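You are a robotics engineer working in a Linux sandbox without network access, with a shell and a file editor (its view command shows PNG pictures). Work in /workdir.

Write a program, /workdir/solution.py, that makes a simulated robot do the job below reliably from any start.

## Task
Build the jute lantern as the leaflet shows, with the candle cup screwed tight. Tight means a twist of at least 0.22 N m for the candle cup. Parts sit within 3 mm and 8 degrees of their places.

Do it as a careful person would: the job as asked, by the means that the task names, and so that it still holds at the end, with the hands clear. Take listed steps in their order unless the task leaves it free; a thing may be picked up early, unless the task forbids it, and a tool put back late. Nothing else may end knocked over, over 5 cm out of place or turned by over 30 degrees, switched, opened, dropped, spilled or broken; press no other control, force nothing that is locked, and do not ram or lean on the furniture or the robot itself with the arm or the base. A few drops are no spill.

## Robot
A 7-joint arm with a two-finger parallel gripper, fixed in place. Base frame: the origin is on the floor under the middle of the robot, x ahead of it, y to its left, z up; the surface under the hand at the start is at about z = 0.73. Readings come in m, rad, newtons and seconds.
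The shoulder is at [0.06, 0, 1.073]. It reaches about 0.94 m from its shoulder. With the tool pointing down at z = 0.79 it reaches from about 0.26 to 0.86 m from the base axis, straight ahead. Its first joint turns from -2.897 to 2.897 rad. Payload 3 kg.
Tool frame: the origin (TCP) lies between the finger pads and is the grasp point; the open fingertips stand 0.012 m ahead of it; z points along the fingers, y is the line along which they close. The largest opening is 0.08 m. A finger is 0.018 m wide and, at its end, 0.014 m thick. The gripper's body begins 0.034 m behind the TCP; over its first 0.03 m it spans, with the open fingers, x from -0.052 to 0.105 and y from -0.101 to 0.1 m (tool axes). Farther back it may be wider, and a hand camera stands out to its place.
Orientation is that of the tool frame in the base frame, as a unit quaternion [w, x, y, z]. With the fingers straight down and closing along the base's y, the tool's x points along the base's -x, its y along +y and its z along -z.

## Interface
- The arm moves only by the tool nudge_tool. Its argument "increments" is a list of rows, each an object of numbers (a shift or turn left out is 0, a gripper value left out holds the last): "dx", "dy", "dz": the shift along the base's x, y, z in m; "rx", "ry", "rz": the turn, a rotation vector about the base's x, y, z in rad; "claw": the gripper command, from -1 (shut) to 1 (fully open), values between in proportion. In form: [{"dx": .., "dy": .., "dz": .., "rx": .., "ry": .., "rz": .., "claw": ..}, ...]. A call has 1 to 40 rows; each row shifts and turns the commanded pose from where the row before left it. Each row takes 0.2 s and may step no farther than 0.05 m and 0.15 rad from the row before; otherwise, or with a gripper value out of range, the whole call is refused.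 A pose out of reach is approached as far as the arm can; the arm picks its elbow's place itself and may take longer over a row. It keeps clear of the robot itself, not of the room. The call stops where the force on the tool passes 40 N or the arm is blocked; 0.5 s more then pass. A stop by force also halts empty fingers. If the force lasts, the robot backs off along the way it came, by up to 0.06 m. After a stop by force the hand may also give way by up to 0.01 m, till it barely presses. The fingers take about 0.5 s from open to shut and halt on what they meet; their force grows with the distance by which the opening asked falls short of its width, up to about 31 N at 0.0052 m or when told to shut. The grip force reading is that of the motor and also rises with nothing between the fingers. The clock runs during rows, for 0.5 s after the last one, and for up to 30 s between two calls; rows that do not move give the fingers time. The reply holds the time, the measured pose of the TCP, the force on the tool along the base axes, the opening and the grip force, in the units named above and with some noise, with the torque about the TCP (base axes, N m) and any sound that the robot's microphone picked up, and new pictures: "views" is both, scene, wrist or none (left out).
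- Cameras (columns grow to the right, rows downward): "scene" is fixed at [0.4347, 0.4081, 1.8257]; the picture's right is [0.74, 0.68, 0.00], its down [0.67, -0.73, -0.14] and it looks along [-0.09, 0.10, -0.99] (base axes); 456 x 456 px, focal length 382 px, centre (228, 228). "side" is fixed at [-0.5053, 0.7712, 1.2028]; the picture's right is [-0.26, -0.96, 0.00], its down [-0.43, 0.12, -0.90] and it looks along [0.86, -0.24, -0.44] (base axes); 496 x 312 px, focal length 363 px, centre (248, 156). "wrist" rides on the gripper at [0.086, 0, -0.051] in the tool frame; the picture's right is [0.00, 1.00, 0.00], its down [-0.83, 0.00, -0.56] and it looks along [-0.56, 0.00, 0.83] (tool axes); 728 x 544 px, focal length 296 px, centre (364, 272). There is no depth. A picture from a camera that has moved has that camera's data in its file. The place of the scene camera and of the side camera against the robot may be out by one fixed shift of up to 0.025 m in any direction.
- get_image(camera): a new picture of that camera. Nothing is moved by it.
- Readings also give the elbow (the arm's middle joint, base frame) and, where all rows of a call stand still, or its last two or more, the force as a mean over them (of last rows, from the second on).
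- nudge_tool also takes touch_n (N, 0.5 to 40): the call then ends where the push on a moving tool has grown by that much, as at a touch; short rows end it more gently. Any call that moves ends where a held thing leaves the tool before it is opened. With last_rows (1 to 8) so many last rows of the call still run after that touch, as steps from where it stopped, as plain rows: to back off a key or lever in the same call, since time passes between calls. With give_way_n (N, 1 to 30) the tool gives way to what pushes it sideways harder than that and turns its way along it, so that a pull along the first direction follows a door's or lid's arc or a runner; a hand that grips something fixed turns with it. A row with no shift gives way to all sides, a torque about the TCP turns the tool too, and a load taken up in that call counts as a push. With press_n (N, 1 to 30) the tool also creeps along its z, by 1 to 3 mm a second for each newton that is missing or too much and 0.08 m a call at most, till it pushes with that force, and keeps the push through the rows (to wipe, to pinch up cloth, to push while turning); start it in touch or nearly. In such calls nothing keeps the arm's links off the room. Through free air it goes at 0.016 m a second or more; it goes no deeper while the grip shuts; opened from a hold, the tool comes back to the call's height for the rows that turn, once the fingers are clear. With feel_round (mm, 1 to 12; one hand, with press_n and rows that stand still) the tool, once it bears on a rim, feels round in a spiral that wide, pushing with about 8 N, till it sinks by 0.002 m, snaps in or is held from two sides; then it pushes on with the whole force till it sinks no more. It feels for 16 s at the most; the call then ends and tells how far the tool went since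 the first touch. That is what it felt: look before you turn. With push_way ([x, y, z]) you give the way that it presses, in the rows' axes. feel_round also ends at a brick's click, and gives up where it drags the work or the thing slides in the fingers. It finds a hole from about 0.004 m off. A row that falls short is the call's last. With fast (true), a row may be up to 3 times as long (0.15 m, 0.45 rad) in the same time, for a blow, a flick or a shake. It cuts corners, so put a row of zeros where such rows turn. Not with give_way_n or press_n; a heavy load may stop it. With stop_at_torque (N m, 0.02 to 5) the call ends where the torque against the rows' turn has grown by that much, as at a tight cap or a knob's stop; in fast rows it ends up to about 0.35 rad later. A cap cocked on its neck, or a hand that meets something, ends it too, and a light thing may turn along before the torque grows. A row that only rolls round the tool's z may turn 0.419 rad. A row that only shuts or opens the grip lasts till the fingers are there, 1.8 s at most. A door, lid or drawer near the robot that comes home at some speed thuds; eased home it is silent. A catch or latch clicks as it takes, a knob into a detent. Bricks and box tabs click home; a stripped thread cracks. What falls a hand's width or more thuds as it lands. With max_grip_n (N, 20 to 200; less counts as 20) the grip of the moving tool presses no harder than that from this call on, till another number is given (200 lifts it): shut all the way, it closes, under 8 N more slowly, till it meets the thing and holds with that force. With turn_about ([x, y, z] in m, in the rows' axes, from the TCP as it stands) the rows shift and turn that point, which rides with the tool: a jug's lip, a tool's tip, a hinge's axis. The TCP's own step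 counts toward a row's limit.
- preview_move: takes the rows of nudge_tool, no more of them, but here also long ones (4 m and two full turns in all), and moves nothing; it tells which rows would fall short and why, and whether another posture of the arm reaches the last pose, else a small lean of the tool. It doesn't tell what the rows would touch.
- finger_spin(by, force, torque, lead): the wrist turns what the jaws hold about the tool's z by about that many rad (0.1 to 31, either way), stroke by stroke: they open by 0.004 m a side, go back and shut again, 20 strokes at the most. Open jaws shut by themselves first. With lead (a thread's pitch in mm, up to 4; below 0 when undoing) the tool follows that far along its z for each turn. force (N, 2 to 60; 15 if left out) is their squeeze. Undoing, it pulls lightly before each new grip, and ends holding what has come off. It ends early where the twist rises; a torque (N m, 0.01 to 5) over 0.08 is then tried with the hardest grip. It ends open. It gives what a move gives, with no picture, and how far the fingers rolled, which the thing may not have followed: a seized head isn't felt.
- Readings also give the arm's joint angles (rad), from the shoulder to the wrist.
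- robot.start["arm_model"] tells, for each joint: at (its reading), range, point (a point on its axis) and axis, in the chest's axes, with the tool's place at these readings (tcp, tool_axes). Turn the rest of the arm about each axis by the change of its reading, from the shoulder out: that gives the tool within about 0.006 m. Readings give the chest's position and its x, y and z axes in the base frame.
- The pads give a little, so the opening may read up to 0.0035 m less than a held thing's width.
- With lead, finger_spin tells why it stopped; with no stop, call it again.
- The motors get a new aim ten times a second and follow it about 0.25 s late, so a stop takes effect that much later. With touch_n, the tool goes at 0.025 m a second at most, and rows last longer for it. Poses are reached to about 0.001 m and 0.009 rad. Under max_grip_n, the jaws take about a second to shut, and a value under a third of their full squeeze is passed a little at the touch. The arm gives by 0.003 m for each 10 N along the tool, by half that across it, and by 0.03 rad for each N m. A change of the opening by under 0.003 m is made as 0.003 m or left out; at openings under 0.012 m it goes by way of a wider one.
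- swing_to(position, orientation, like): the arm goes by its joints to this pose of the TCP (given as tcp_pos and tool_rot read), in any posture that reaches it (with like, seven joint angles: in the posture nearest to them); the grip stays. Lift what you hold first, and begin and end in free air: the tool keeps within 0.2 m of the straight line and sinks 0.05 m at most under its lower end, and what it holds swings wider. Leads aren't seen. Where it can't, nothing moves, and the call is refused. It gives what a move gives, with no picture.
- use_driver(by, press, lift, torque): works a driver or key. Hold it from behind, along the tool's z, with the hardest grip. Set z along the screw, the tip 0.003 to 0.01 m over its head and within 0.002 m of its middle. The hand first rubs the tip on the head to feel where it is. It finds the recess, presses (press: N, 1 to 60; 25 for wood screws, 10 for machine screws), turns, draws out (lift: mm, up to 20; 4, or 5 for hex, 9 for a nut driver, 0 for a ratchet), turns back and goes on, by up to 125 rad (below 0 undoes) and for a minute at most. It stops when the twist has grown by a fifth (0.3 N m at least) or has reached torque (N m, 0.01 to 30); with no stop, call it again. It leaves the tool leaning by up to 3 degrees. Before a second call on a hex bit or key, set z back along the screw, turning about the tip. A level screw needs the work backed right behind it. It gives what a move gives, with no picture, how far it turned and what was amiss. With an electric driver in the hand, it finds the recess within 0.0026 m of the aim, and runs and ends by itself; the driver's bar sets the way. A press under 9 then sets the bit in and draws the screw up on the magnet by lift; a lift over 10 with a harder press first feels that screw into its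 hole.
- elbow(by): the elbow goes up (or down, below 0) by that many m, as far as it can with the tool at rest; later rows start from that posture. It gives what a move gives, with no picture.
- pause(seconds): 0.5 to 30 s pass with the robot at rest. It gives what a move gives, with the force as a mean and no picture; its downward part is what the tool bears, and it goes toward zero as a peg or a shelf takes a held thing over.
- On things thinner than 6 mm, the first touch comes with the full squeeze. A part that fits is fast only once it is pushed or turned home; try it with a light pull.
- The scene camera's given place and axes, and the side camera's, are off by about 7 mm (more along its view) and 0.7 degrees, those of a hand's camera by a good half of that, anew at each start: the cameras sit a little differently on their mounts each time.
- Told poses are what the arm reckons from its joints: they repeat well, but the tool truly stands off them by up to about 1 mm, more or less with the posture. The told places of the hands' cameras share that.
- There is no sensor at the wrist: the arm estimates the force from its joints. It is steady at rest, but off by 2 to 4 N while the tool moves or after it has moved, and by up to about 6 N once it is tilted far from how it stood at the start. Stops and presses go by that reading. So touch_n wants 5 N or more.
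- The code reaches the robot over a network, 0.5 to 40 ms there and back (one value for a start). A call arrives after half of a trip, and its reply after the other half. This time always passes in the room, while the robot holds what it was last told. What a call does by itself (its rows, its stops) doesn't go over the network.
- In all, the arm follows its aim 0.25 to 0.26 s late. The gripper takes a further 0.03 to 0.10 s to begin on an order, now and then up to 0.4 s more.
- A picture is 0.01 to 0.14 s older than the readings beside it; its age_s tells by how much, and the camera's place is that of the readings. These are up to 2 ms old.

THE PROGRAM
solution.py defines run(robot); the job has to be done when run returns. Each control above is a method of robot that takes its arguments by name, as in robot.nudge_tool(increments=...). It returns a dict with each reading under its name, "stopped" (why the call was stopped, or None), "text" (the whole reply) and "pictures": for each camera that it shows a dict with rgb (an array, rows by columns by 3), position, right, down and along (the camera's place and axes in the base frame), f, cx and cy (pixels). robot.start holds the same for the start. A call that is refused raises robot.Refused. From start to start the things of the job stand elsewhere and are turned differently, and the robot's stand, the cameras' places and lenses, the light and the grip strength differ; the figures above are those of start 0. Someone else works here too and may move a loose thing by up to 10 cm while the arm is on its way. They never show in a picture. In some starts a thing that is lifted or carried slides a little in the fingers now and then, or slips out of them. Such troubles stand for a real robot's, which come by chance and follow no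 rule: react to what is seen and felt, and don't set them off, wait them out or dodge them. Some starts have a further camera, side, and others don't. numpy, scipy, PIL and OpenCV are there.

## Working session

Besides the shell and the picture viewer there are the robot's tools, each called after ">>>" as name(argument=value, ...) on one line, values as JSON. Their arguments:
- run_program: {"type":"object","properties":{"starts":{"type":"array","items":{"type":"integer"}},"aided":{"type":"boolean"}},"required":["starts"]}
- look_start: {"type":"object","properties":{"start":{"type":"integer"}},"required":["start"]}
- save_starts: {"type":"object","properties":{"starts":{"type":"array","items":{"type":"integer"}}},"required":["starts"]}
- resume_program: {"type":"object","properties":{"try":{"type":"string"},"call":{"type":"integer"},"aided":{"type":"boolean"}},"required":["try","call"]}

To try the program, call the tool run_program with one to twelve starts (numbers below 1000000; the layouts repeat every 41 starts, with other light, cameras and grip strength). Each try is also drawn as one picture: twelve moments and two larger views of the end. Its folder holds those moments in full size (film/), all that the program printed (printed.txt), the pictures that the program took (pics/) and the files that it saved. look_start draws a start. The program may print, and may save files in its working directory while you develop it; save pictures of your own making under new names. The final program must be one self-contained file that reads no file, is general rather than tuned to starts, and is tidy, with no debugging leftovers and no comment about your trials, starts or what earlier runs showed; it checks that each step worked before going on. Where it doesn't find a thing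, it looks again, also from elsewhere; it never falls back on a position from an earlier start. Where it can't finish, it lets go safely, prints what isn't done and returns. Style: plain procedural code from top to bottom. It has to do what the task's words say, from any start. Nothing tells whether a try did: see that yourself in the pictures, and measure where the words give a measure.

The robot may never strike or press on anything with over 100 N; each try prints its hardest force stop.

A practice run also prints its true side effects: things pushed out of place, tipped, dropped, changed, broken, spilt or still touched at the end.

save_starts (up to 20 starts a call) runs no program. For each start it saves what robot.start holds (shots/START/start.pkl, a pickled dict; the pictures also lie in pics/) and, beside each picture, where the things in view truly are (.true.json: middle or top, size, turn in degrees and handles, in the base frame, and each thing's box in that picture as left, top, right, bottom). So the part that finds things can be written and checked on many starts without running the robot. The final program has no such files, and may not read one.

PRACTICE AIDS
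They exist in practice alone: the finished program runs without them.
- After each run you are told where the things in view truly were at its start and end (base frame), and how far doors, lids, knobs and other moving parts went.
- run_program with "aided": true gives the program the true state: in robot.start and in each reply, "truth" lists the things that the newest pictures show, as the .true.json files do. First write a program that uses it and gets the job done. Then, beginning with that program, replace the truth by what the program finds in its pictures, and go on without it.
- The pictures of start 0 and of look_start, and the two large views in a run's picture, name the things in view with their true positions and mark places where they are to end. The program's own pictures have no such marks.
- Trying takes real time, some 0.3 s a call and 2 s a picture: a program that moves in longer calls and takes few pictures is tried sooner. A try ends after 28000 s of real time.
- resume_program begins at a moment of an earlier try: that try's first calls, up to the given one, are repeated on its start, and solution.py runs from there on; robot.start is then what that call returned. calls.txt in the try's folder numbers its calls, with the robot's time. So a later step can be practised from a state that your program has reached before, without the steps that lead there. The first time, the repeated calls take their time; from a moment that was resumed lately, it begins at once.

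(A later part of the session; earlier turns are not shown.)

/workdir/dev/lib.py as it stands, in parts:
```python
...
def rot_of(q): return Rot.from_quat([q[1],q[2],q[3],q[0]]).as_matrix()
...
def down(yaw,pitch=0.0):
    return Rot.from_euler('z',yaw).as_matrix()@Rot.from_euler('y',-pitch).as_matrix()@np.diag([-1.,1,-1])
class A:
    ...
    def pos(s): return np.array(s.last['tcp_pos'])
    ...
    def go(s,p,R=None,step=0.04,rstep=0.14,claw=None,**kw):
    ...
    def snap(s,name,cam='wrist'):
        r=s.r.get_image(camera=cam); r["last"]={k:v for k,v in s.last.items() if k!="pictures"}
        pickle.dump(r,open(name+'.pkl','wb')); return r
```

>>> run_program(starts=[0], aided=true)

```text
start 0: the program ran to its end; ended at 7 s after 9 calls; force stops 0; side effects: none; picture: runs/003_start0/film.png
truly, at the start (base frame, m): wound drum middle [0.239, 0.776, 0.749], turned 48.0 degrees; walnut disc middle [-0.041, 0.732, 0.743], turned -51.0 degrees; wound drum middle [0.028, 0.759, 0.749], turned 159.0 degrees; walnut disc middle [0.059, 0.654, 0.743], turned -139.0 degrees; wound drum middle [0.181, 0.723, 0.748], turned 85.0 degrees; walnut disc middle [0.122, 0.611, 0.743], turned -121.0 degrees; wound drum middle [0.211, 0.649, 0.747], turned -84.0 degrees; slotted lantern floor middle [0.441, 0.324, 0.748], turned 122.0 degrees; battery candle middle [0.66, 0.203, 0.764], turned 144.0 degrees; wound shade panel middle [0.548, 0.4, 0.783], turned -45.0 degrees; wound shade panel middle [0.583, 0.435, 0.783], turned -45.0 degrees; wound shade panel middle [0.647, 0.301, 0.783], turned -45.0 degrees; wound shade panel middle [0.682, 0.336, 0.783], turned -45.0 degrees; lantern roof middle [0.55, 0.111, 0.755], turned -45.0 degrees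; candle cup middle [0.507, 0.237, 0.75], turned -12.0 degrees; shade board middle [0.537, 0.29, 0.739], turned -45.0 degrees
truly, at the end (base frame, m): wound drum middle [0.239, 0.776, 0.749], turned 48.0 degrees; walnut disc middle [-0.041, 0.732, 0.743], turned -51.0 degrees; wound drum middle [0.028, 0.759, 0.749], turned 159.0 degrees; walnut disc middle [0.059, 0.654, 0.743], turned -139.0 degrees; wound drum middle [0.181, 0.723, 0.748], turned 85.0 degrees; walnut disc middle [0.122, 0.611, 0.743], turned -121.0 degrees; wound drum middle [0.211, 0.649, 0.747], turned -84.0 degrees; slotted lantern floor middle [0.441, 0.324, 0.748], turned 122.0 degrees; battery candle middle [0.66, 0.203, 0.764], turned 144.0 degrees; wound shade panel middle [0.548, 0.4, 0.783], turned -45.0 degrees; wound shade panel middle [0.583, 0.435, 0.783], turned -45.0 degrees; wound shade panel middle [0.647, 0.301, 0.783], turned -45.0 degrees; wound shade panel middle [0.682, 0.336, 0.783], turned -45.0 degrees; lantern roof middle [0.55, 0.111, 0.755], turned -45.0 degrees; candle cup middle [0.507, 0.237, 0.75], turned -12.0 degrees; leaflet middle [0.463, 0.799, 0.863], turned -47.0 degrees
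79, 0.2889, 1.0399]
joints allow a turn about the tool's z of: [1.745, -3.84]
chest position: [0.0001, 0.0, 1.073]
chest axes: [[1.0, 0.0, 0.0], [0.0, 1.0, 0.0], [0.0, 0.0, 1.0]]
taken [{'name': 'wound drum', 'centre': [0.239, 0.776, 0.749], 'size': [0.058, 0.058, 0.022], 'yaw': 48.0, 'tilt': 0, 'foot_top_z': [0.738, 0.76]}, {'name': 'walnut disc', 'centre': [-0.041, 0.732, 0.743], 'size': [0.032, 0.032, 0.01], 'yaw': -51.0, 'tilt': 0, 'foot_top_z': [0.738, 0.748]}, {'name': 'wound drum', 'centre': [0.028, 0.759, 0.749], 'size': [0.052, 0.052, 0.022], 'yaw': 159.0, 'tilt': 0, 'foot_top_z': [0.738, 0.76]}, {'name': 'walnut disc', 'centre': [0.059, 0.654, 0.743], 'size': [0.032, 0.032, 0.01], 'yaw': -139.0, 'tilt': 0, 'foot_top_z': [0.738, 0.748]}, {'name': 'wound drum', 'centre': [0.181, 0.723, 0.748], 'size': [0.046, 0.046, 0.02], 'yaw': 85.0, 'tilt': 0, 'foot_top_z': [0.738, 0.758]}, {'name': 'walnut disc', 'centre': [0.122, 0.611, 0.743], 'size': [0.032, 0.032, 0.01], 'yaw': -121.0, 'tilt': 0, 'foot_top_z': [0.738, 0.748]}, {'name': 'wound drum', 'centre': [0.211, 0.649, 0.747], 'size': [0.04, 0.04, 0.018], 'yaw': -84.0, 'tilt': 0, 'foot_top_z': [0.738, 0.756]}, {'name': 'slotted lantern floor', 'centre': [0.441, 0.324, 0.748], 'size': [0.104, 0.104, 0.02], 'yaw': 122.0, 'tilt': 0, 'foot_top_z': [0.738, 0.758]}, {'name': 'battery candle', 'centre': [0.66, 0.203, 0.764], 'size': [0.036, 0.036, 0.053], 'yaw': 144.0, 'tilt': 0, 'foot_top_z': [0.738, 0.791]}, {'name': 'wound shade panel', 'centre': [0.548, 0.4, 0.783], 'size': [0.076, 0.007, 0.09], 'yaw': -45.0, 'tilt': 0, 'foot_top_z': [0.738, 0.828]}, {'name': 'wound shade panel', 'centre': [0.583, 0.435, 0.783], 'size': [0.076, 0.007, 0.09], 'yaw': -45.0, 'tilt': 0, 'foot_top_z': [0.738, 0.828]}, {'name': 'wound shade panel',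 'centre': [0.647, 0.301, 0.783], 'size': [0.076, 0.007, 0.09], 'yaw': -45.0, 'tilt': 0, 'foot_top_z': [0.738, 0.828]}, {'name': 'wound shade panel', 'centre': [0.682, 0.336, 0.783], 'size': [0.076, 0.007, 0.09], 'yaw': -45.0, 'tilt': 0, 'foot_top_z': [0.738, 0.828]}, {'name': 'lantern roof', 'centre': [0.55, 0.111, 0.755], 'size': [0.108, 0.108, 0.036], 'yaw': -45.0, 'tilt': 3, 'foot_top_z': [0.733, 0.778]}, {'name': 'candle cup', 'centre': [0.507, 0.237, 0.75], 'size': [0.044, 0.044, 0.024], 'yaw': -12.0, 'tilt': 0, 'foot_top_z': [0.738, 0.762]}, {'name': 'leaflet', 'centre': [0.463, 0.799, 0.863], 'size': [0.42, 0.193, 0.265], 'yaw': -47.0, 'tilt': 0, 'foot_top_z': [0.73, 0.995]}]
```

```bash
cd /workdir; ls runs/003_start0/pics; python3 -c "
from PIL import Image
import glob
for i,f in enumerate(sorted(glob.glob('runs/003_start0/pics/*wrist.png'))[1:]):
    Image.open(f).resize((1456,1088),Image.LANCZOS).save(f'v/l{i}.png')
"
```

```text
000_scene.json
000_scene.png
000_side.json
000_side.png
000_wrist.json
000_wrist.png
003_wrist.json
003_wrist.png
005_wrist.json
005_wrist.png
008_wrist.json
008_wrist.png
010_wrist.json
010_wrist.png
```

View /workdir/v/l0.png

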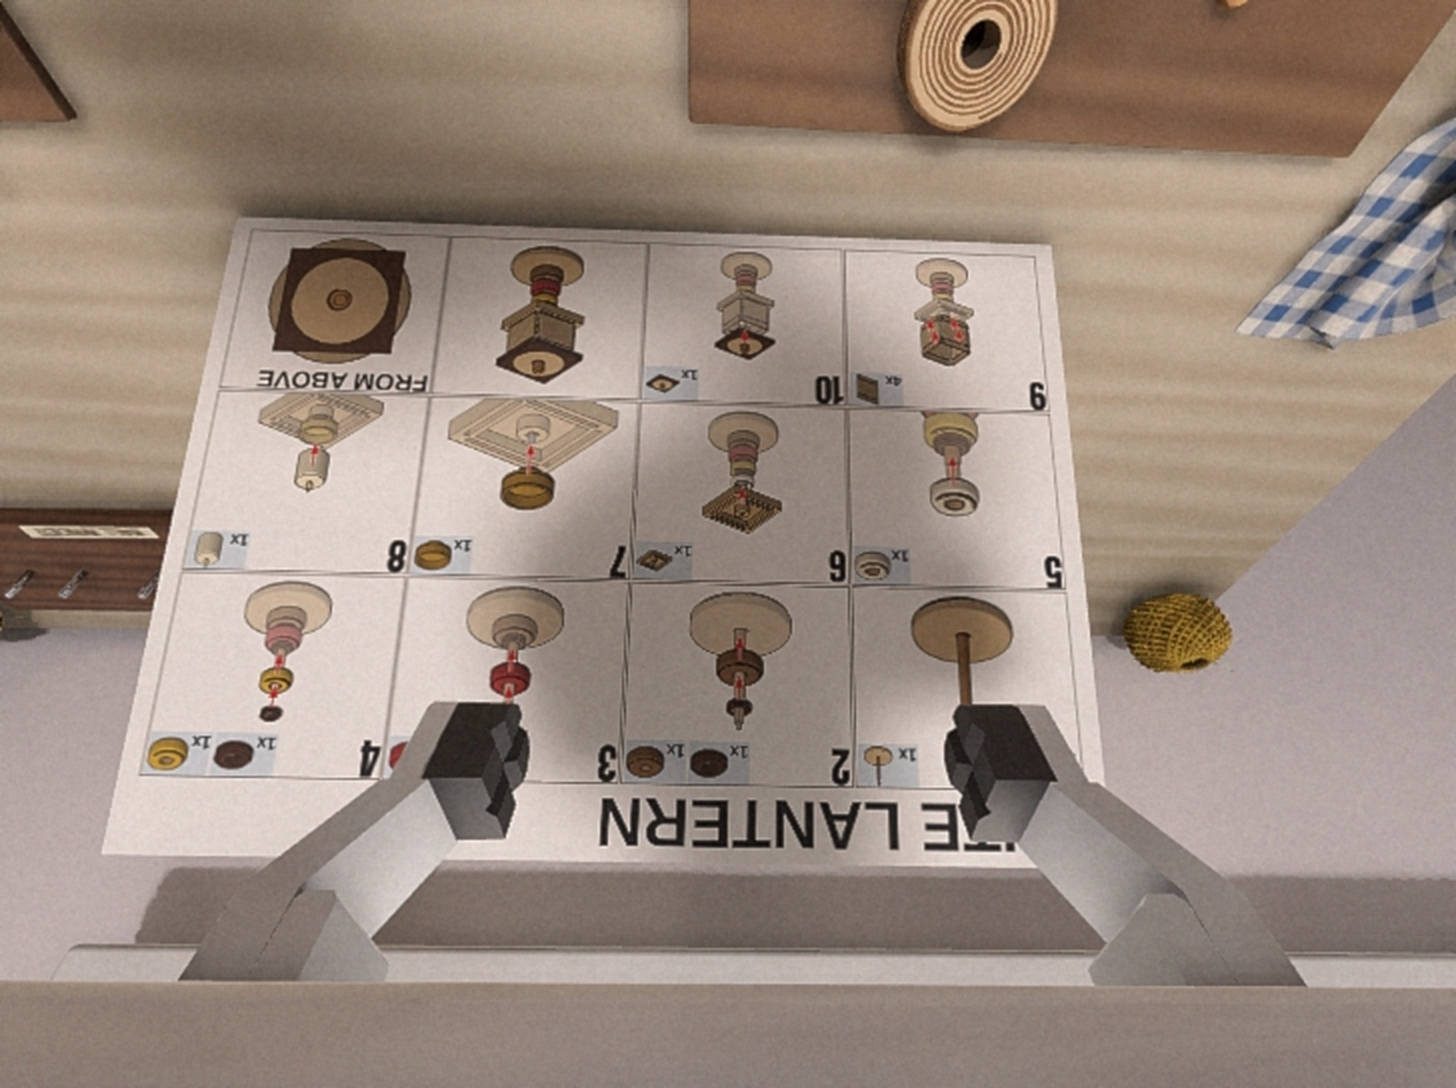

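View /workdir/v/l1.png

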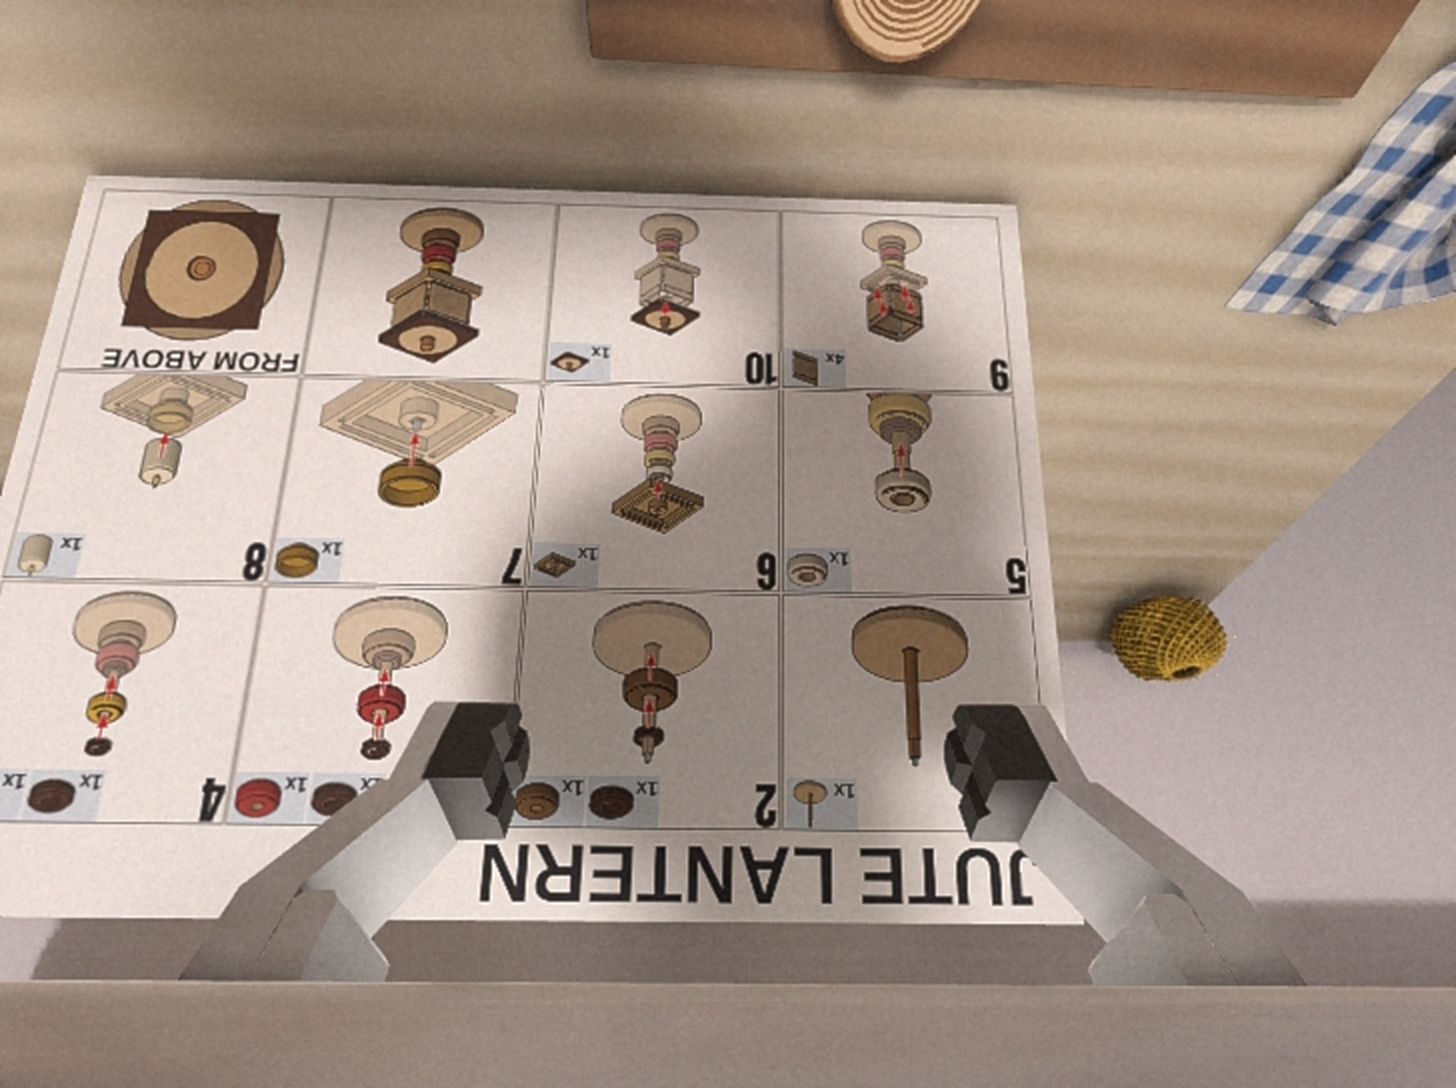

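View /workdir/v/l2.png

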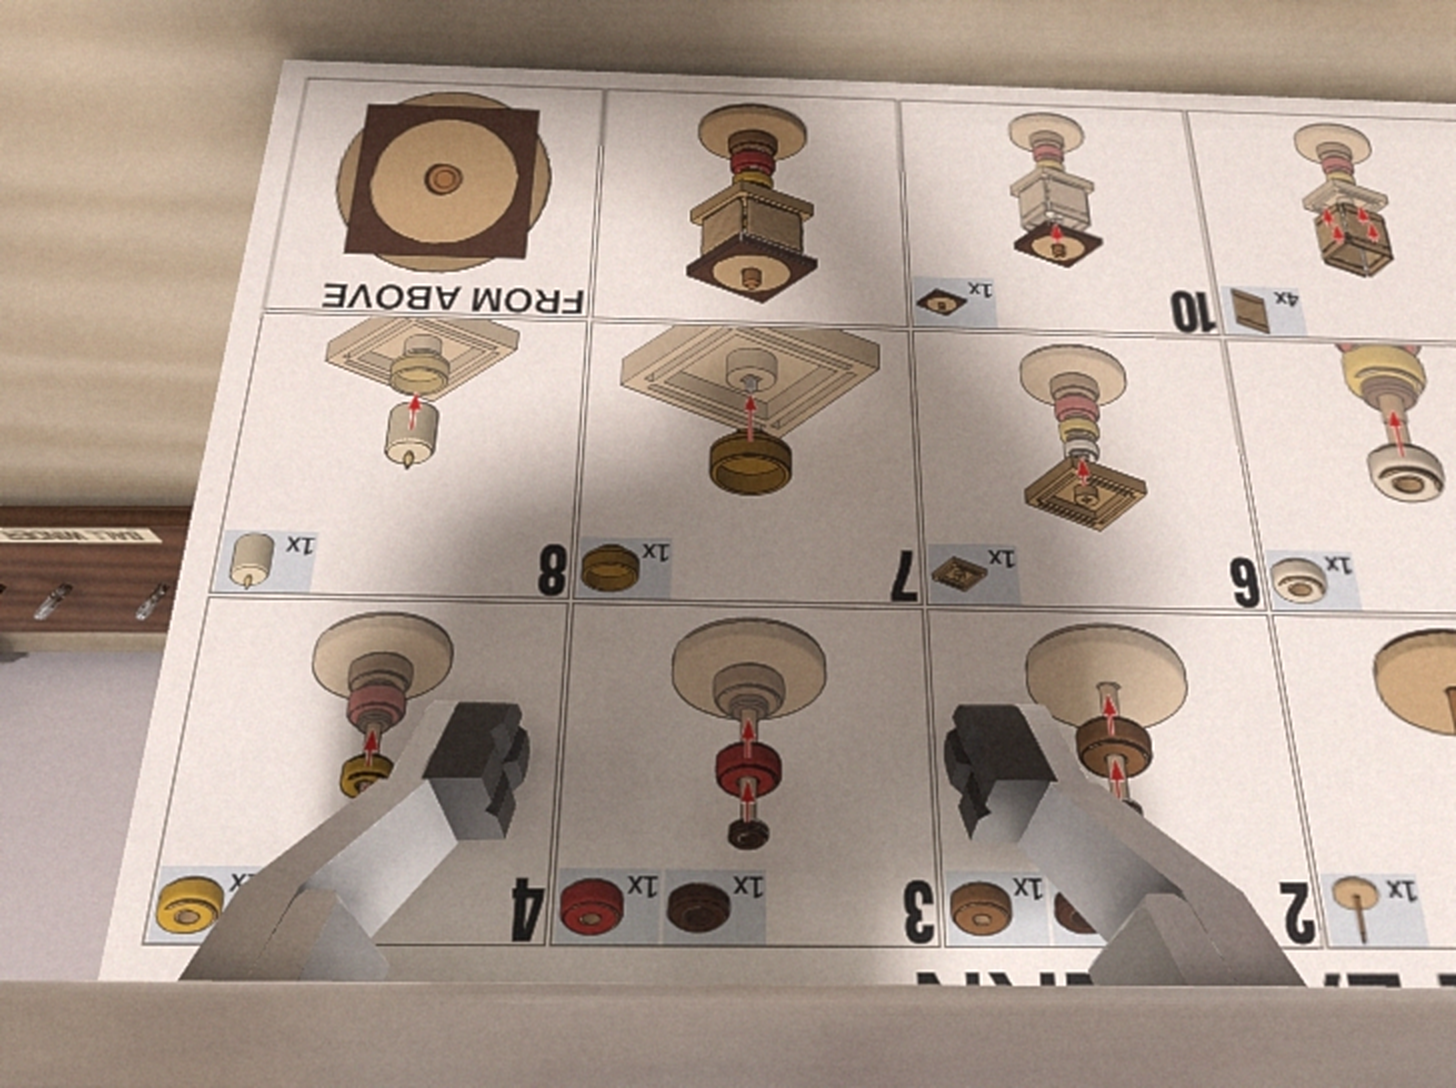

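```bash
cd /workdir; cat >> dev/lib.py <<'E'
    def look(s,name,c,d,yaw,pitch=0.0,px=(0,-0.3),safe=None):
        R=down(yaw,pitch)
        ray=np.array([-.56,0,.83])+px[0]*np.array([0,1,0])+px[1]*np.array([-.83,0,-.56]); ray/=np.linalg.norm(ray)
        p=np.array(c)-d*(R@ray)-R@np.array([.086,0,-.051])
        if safe is not None:
            q=s.pos().copy(); q[2]=max(safe,q[2]); s.go(q); q=p.copy(); q[2]=max(safe,p[2]); s.go(q,R)
        s.go(p,R); print(name,np.round(p,3),s.last['tcp_pos'])
        return s.snap(name)
E
cat dev/lib.py > solution.py; cat >> solution.py <<'E'
def run(robot):
    a=A(robot)
    y=np.pi/4
    a.go([0.378,0.33,1.05],down(y))
    S=[0.334,0.53]
    a.look('stand0',S+[0.88],0.11,y,0,(0,-0.3),1.0)
    a.look('stand1',S+[0.88],0.11,y+1.2,0,(0,-0.3),1.0)
    a.look('stand2',S+[0.88],0.11,y-1.2,0,(0,-0.3),1.0)
    a.look('stand3',S+[0.84],0.19,y,0.6,(0,-0.15),1.0)
    a.look('stand4',S+[0.88],0.10,y,0,(0,-0.65),1.0)
    a.look('floor0',[0.441,0.324,0.758],0.13,y,0,(0,-0.6),1.0)
    a.look('floor1',[0.441,0.324,0.758],0.15,y+np.pi,0,(0,-0.2),1.0)
    a.look('cup0',[0.507,0.237,0.758],0.12,y-1.57,0,(0,-0.4),0.95)
    a.look('roof0',[0.55,0.111,0.758],0.15,y-1.0,0,(0,-0.3),0.95)
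    a.look('candle0',[0.66,0.203,0.77],0.15,y-0.5,0,(0,-0.3),0.95)
    a.look('panel0',[0.548,0.4,0.80],0.15,y,0,(0,-0.2),0.95)
    a.look('panel1',[0.56,0.41,0.80],0.15,y-1.57,0,(0,-0.3),0.95)
    a.look('drum0',[0.2,0.72,0.75],0.16,y,0,(0,-0.3),1.0)
    a.look('drum1',[0.06,0.68,0.75],0.16,y+0.5,0,(0,-0.3),0.9)
E
```

```text
(no output)
```

>>> run_program(starts=[0])

```text
start 0: the program ran to its end; ended at 71 s after 57 calls; force stops 0; side effects: none; picture: runs/004_start0/film.png
truly, at the start (base frame, m): wound drum middle [0.239, 0.776, 0.749], turned 48.0 degrees; walnut disc middle [-0.041, 0.732, 0.743], turned -51.0 degrees; wound drum middle [0.028, 0.759, 0.749], turned 159.0 degrees; walnut disc middle [0.059, 0.654, 0.743], turned -139.0 degrees; wound drum middle [0.181, 0.723, 0.748], turned 85.0 degrees; walnut disc middle [0.122, 0.611, 0.743], turned -121.0 degrees; wound drum middle [0.211, 0.649, 0.747], turned -84.0 degrees; slotted lantern floor middle [0.441, 0.324, 0.748], turned 122.0 degrees; battery candle middle [0.66, 0.203, 0.764], turned 144.0 degrees; wound shade panel middle [0.548, 0.4, 0.783], turned -45.0 degrees; wound shade panel middle [0.583, 0.435, 0.783], turned -45.0 degrees; wound shade panel middle [0.647, 0.301, 0.783], turned -45.0 degrees; wound shade panel middle [0.682, 0.336, 0.783], turned -45.0 degrees; lantern roof middle [0.55, 0.111, 0.755], turned -45.0 degrees; candle cup middle [0.507, 0.237, 0.75], turned -12.0 degrees; shade board middle [0.537, 0.29, 0.739], turned -45.0 degrees
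truly, at the end (base frame, m): wound drum middle [0.239, 0.776, 0.749], turned 48.0 degrees; walnut disc middle [-0.041, 0.732, 0.743], turned -51.0 degrees; wound drum middle [0.028, 0.759, 0.749], turned 159.0 degrees; walnut disc middle [0.059, 0.654, 0.743], turned -139.0 degrees; wound drum middle [0.181, 0.723, 0.748], turned 85.0 degrees; walnut disc middle [0.122, 0.611, 0.743], turned -121.0 degrees; wound drum middle [0.211, 0.649, 0.747], turned -84.0 degrees; slotted lantern floor middle [0.441, 0.324, 0.748], turned 122.0 degrees; battery candle middle [0.66, 0.203, 0.764], turned 144.0 degrees; wound shade panel middle [0.548, 0.4, 0.783], turned -45.0 degrees; wound shade panel middle [0.583, 0.435, 0.783], turned -45.0 degrees; wound shade panel middle [0.647, 0.301, 0.783], turned -45.0 degrees; wound shade panel middle [0.682, 0.336, 0.783], turned -45.0 degrees; lantern roof middle [0.55, 0.111, 0.755], turned -45.0 degrees; candle cup middle [0.507, 0.237, 0.75], turned -12.0 degrees; drum board middle [0.117, 0.717, 0.737], turned -47.0 degrees
stand0 [0.372 0.568 0.934] [0.3718, 0.5679, 0.9341]
stand1 [0.313 0.579 0.934] [0.3124, 0.5779, 0.9337]
stand2 [0.383 0.509 0.934] [0.383, 0.509, 0.9338]
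stand3 [0.288 0.484 0.942] [0.2889, 0.4837, 0.9414]
stand4 [0.394 0.59  0.929] [0.3932, 0.5897, 0.9294]
floor0 [0.497 0.38  0.837] [0.497, 0.3803, 0.8362]
floor1 [0.421 0.304 0.845] [0.4233, 0.3023, 0.9812]
cup0 [0.55  0.194 0.824] [0.55, 0.1942, 0.8236]
roof0 [0.59  0.102 0.85 ] [0.5899, 0.1023, 0.8502]
candle0 [0.7   0.215 0.862] [0.7, 0.2142, 0.8623]
panel0 [0.568 0.42  0.887] [0.5684, 0.4188, 0.8866]
panel1 [0.589 0.381 0.892] [0.5891, 0.3801, 0.8926]
drum0 [0.227 0.747 0.852] [0.2274, 0.7472, 0.8514]
drum1 [0.071 0.717 0.852] [0.0701, 0.7173, 0.8515]
```

```bash
cd /workdir; cat > dev/tile.py <<'E'
import sys,pickle,numpy as np,cv2
from PIL import Image
def load(f):
    if f.endswith('.pkl'):
        r=pickle.load(open(f,'rb'))
        return r['pictures']['wrist']['rgb'] if 'pictures' in r else r['rgb']
    return np.array(Image.open(f).convert('RGB'))
def tile(ims,n,out):
    h=max(i.shape[0] for i in ims); w=max(i.shape[1] for i in ims)
    rows=-(-len(ims)//n); o=np.zeros((rows*h,n*w,3),np.uint8)
    for k,i in enumerate(ims): o[k//n*h:k//n*h+i.shape[0],k%n*w:k%n*w+i.shape[1]]=i
    Image.fromarray(o).save(out)
if __name__=='__main__':
    out,n,crop,sc=sys.argv[1:5]; x0,y0,x1,y1=map(int,crop.split(',')); sc=float(sc)
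    tile([cv2.resize(load(f)[y0:y1,x0:x1],None,fx=sc,fy=sc,interpolation=cv2.INTER_CUBIC if sc>1 else cv2.INTER_AREA) for f in sys.argv[5:]],int(n),out)
E
cd runs/004_start0; python3 ../../dev/tile.py ../../v/a.png 3 214,0,514,400 1.7 stand{0,1,2,3,4}.pkl cup0.pkl;  python3 ../../dev/tile.py ../../v/b.png 2 114,0,614,380 1.5 floor0.pkl roof0.pkl candle0.pkl panel0.pkl;python3 ../../dev/tile.py ../../v/c.png 2 114,0,614,380 1.5 floor1.pkl panel1.pkl drum0.pkl drum1.pkl
```

```text
(no output)
```

View /workdir/v/a.png

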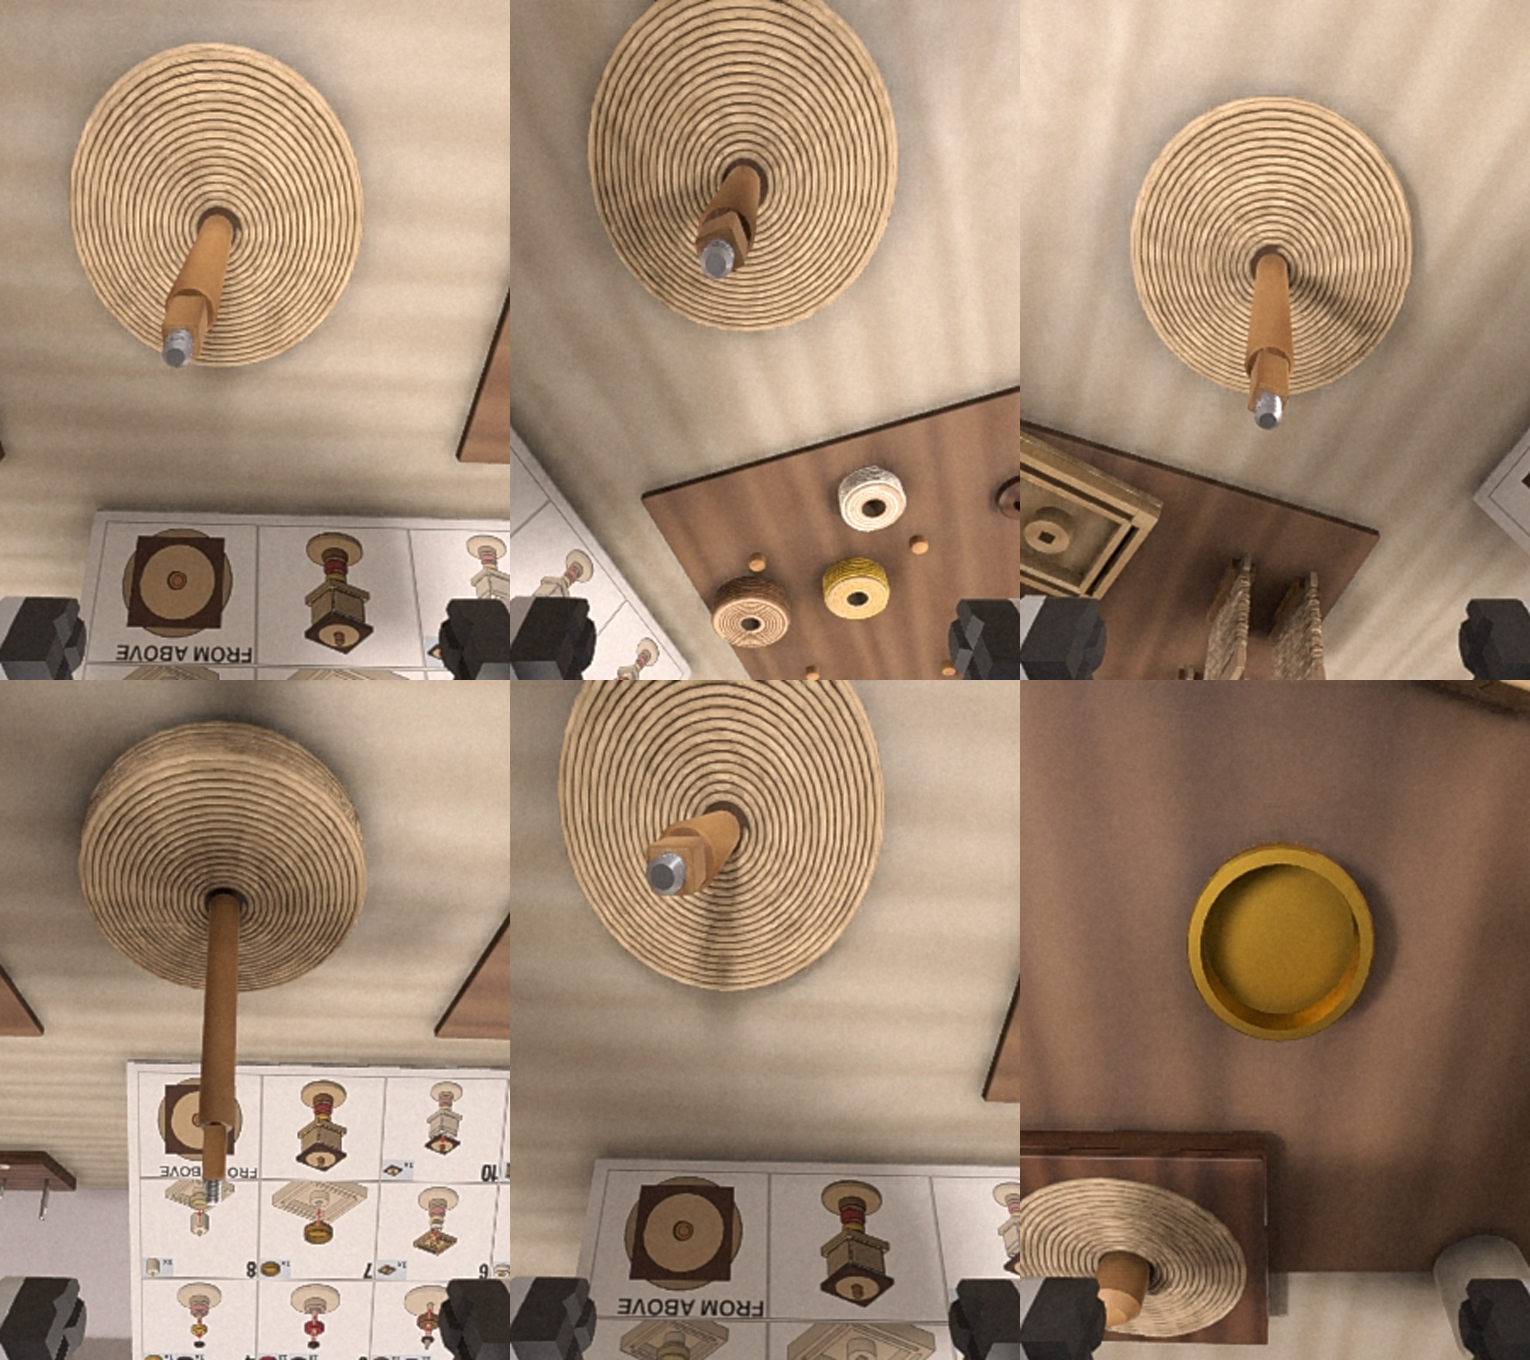

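View /workdir/v/b.png

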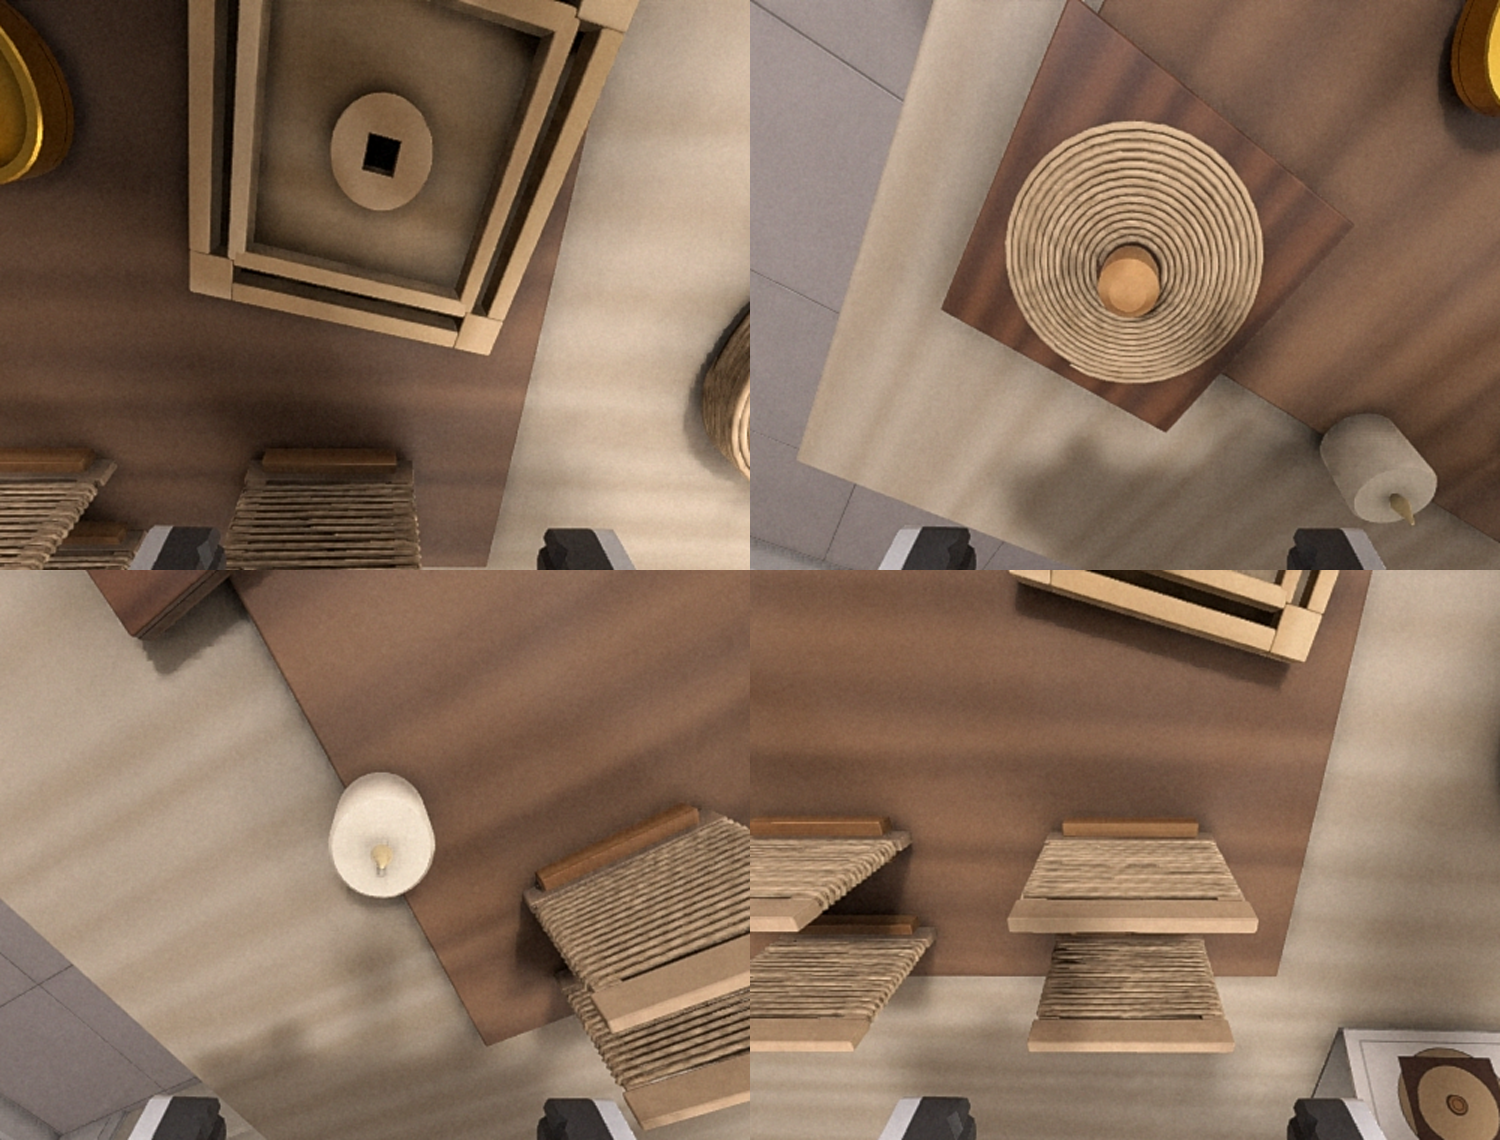

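View /workdir/v/c.png

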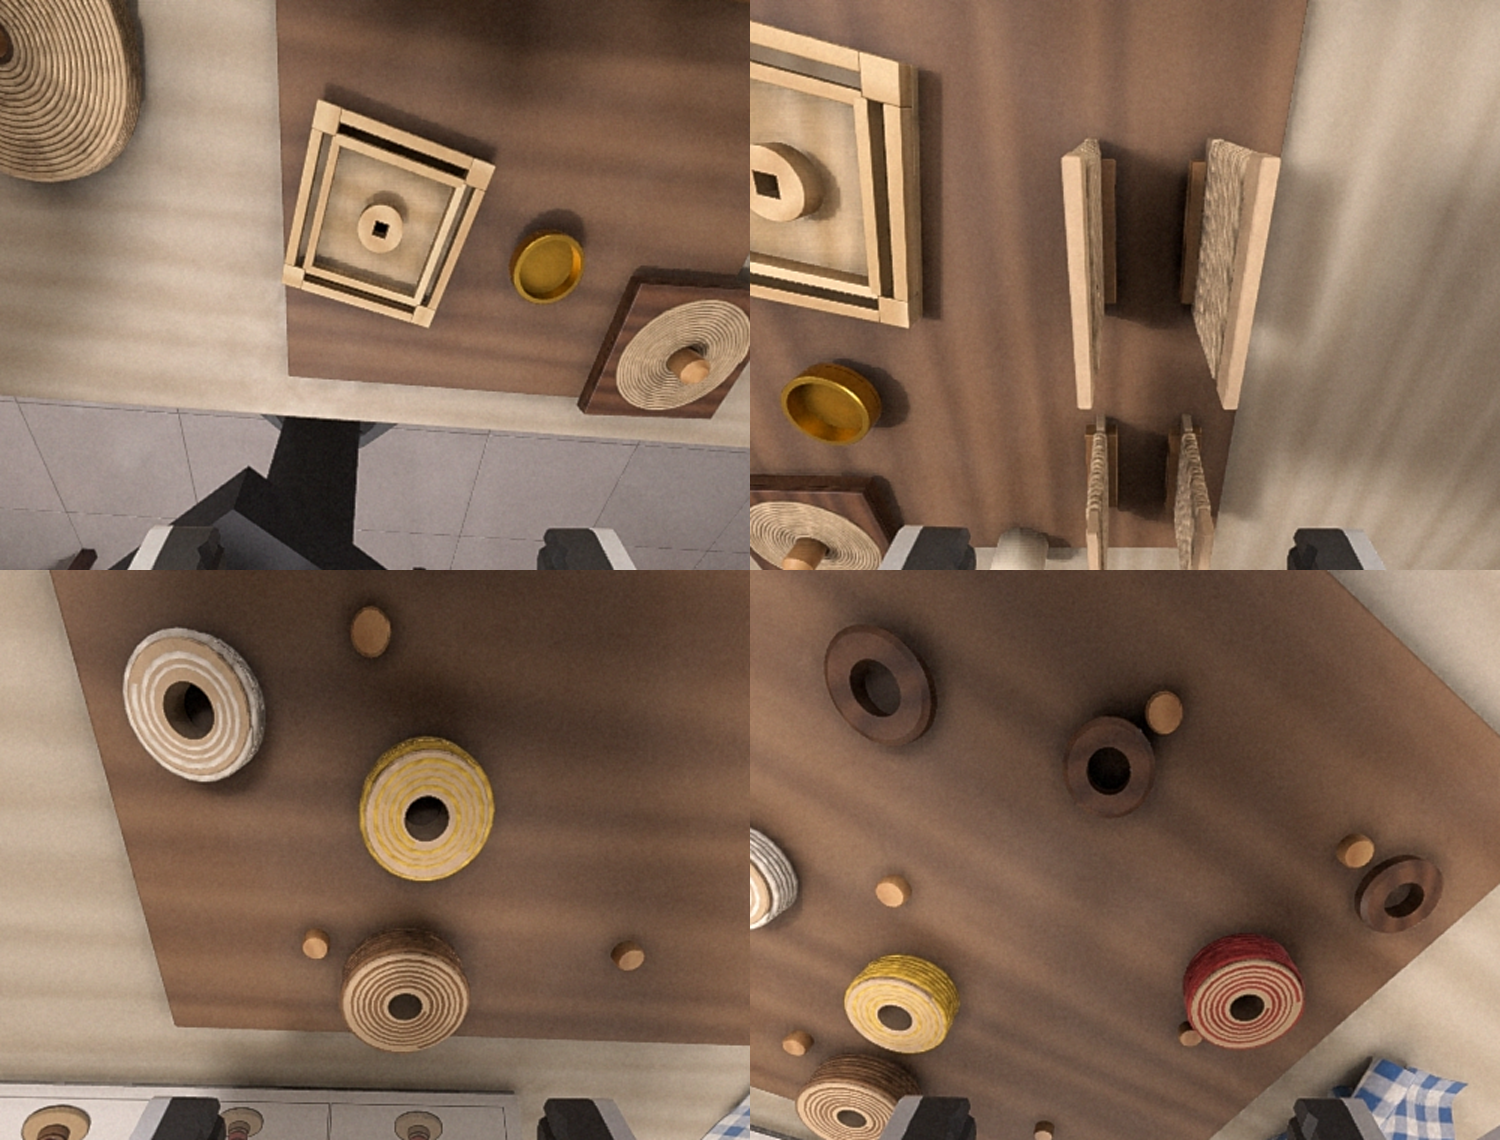

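```bash
cd /workdir; cat > /tmp/a.py <<'E'
import pickle,json,numpy as np,sys,cv2
sys.path.insert(0,'dev')
from lib import *; from tile import tile
ims=[]
for i in range(20):
    s=pickle.load(open(f'shots/{i}/start.pkl','rb'))
    p=s['pictures']['wrist']; R=rot_of(s['tool_rot']); R2=np.array(s['arm_model']['tool_axes']).T
    print(i,np.round(R2.T@(p['position']-s['tcp_pos']),4),np.round(R2.T@p['right'],4),np.round(R2.T@p['along'],4),p['f'],s['grip_width'],s['chest position'])
    ims.append(cv2.resize(np.hstack([p['rgb'][330:440,180:290],p['rgb'][330:440,440:550]]),None,fx=1.7,fy=1.7,interpolation=cv2.INTER_CUBIC))
tile(ims,4,'v/a.png')
E
python3 /tmp/a.py
```

```text
0 [ 0.086   0.0009 -0.0519] [-1.5e-03  1.0e+00  2.0e-04] [-0.5626 -0.001   0.8268] 295.9 0.0802 [0.0001, 0.0, 1.073]
1 [ 0.0869  0.0007 -0.0527] [-0.001   1.      0.0014] [-0.5617 -0.0017  0.8274] 295.9 0.0802 [-0.0001, -0.0, 1.073]
2 [ 0.0854 -0.0002 -0.0528] [-9.e-04  1.e+00  6.e-04] [-0.5629 -0.001   0.8265] 295.9 0.08 [-0.0001, 0.0001, 1.0728]
3 [ 0.0872 -0.0006 -0.0529] [-2.e-04  1.e+00 -2.e-04] [-5.614e-01  1.000e-04  8.275e-01] 295.9 0.08 [0.0002, 0.0, 1.073]
4 [ 0.0858 -0.0004 -0.0527] [-8.e-04  1.e+00 -1.e-03] [-5.624e-01  3.000e-04  8.268e-01] 295.9 0.08 [0.0001, -0.0, 1.0731]
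5 [ 0.0855  0.0004 -0.0523] [0.e+00 1.e+00 9.e-04] [-5.621e-01 -7.000e-04  8.271e-01] 295.9 0.08 [0.0, 0.0001, 1.0732]
6 [ 0.0849  0.     -0.052 ] [1.e-03 1.e+00 1.e-04] [-5.618e-01  4.000e-04  8.273e-01] 295.9 0.0801 [0.0001, -0.0, 1.073]
7 [ 0.0863 -0.0008 -0.0517] [7.e-04 1.e+00 4.e-04] [-5.623e-01  1.000e-04  8.269e-01] 295.9 0.08 [0.0, 0.0001, 1.0731]
8 [ 0.0856  0.0006 -0.0528] [-6.e-04  1.e+00 -5.e-04] [-5.624e-01  1.000e-04  8.268e-01] 295.9 0.08 [0.0, 0.0001, 1.0729]
9 [ 0.0857 -0.0002 -0.0524] [-9.e-04  1.e+00  6.e-04] [-0.5635 -0.0011  0.8263] 295.9 0.08 [0.0002, -0.0001, 1.0729]
10 [ 0.0862 -0.0008 -0.0527] [8.e-04 1.e+00 3.e-04] [-5.627e-01  2.000e-04  8.267e-01] 295.9 0.0799 [0.0001, -0.0, 1.0728]
11 [ 0.0857  0.0005 -0.0527] [-1.e-04  1.e+00  1.e-04] [-5.625e-01 -2.000e-04  8.268e-01] 295.9 0.08 [0.0, 0.0, 1.0732]
12 [ 0.0863  0.0003 -0.0527] [6.e-04 1.e+00 3.e-04] [-5.616e-01  1.000e-04  8.275e-01] 295.9 0.08 [0.0001, -0.0001, 1.0728]
13 [ 0.0874  0.0002 -0.0527] [ 4.e-04  1.e+00 -3.e-04] [-5.616e-01  5.000e-04  8.275e-01] 295.9 0.0799 [-0.0, -0.0, 1.0729]
14 [ 0.0867  0.0012 -0.053 ] [-7.e-04  1.e+00  3.e-04] [-5.637e-01 -7.000e-04  8.259e-01] 295.9 0.08 [-0.0001, 0.0001, 1.073]
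15 [ 0.0867  0.0009 -0.0529] [ 1.e-04  1.e+00 -1.e-04] [-5.630e-01  1.000e-04  8.265e-01] 295.9 0.08 [0.0002, -0.0001, 1.073]
16 [ 0.0857 -0.0008 -0.0527] [4.e-04 1.e+00 3.e-04] [-0.5627 -0.      0.8266] 295.9 0.08 [-0.0, -0.0, 1.0729]
17 [ 0.0857 -0.0009 -0.0529] [8.e-04 1.e+00 9.e-04] [-5.627e-01 -3.000e-04  8.266e-01] 295.9 0.08 [-0.0001, -0.0002, 1.073]
18 [ 0.087   0.0007 -0.0524] [2.0e-04 1.0e+00 1.1e-03] [-5.626e-01 -8.000e-04  8.268e-01] 295.9 0.0802 [-0.0, 0.0001, 1.0729]
19 [ 0.086  -0.0006 -0.0524] [-1.0e-04  1.0e+00  1.6e-03] [-0.5619 -0.0015  0.8273] 295.9 0.0799 [-0.0001, 0.0001, 1.0731]
```

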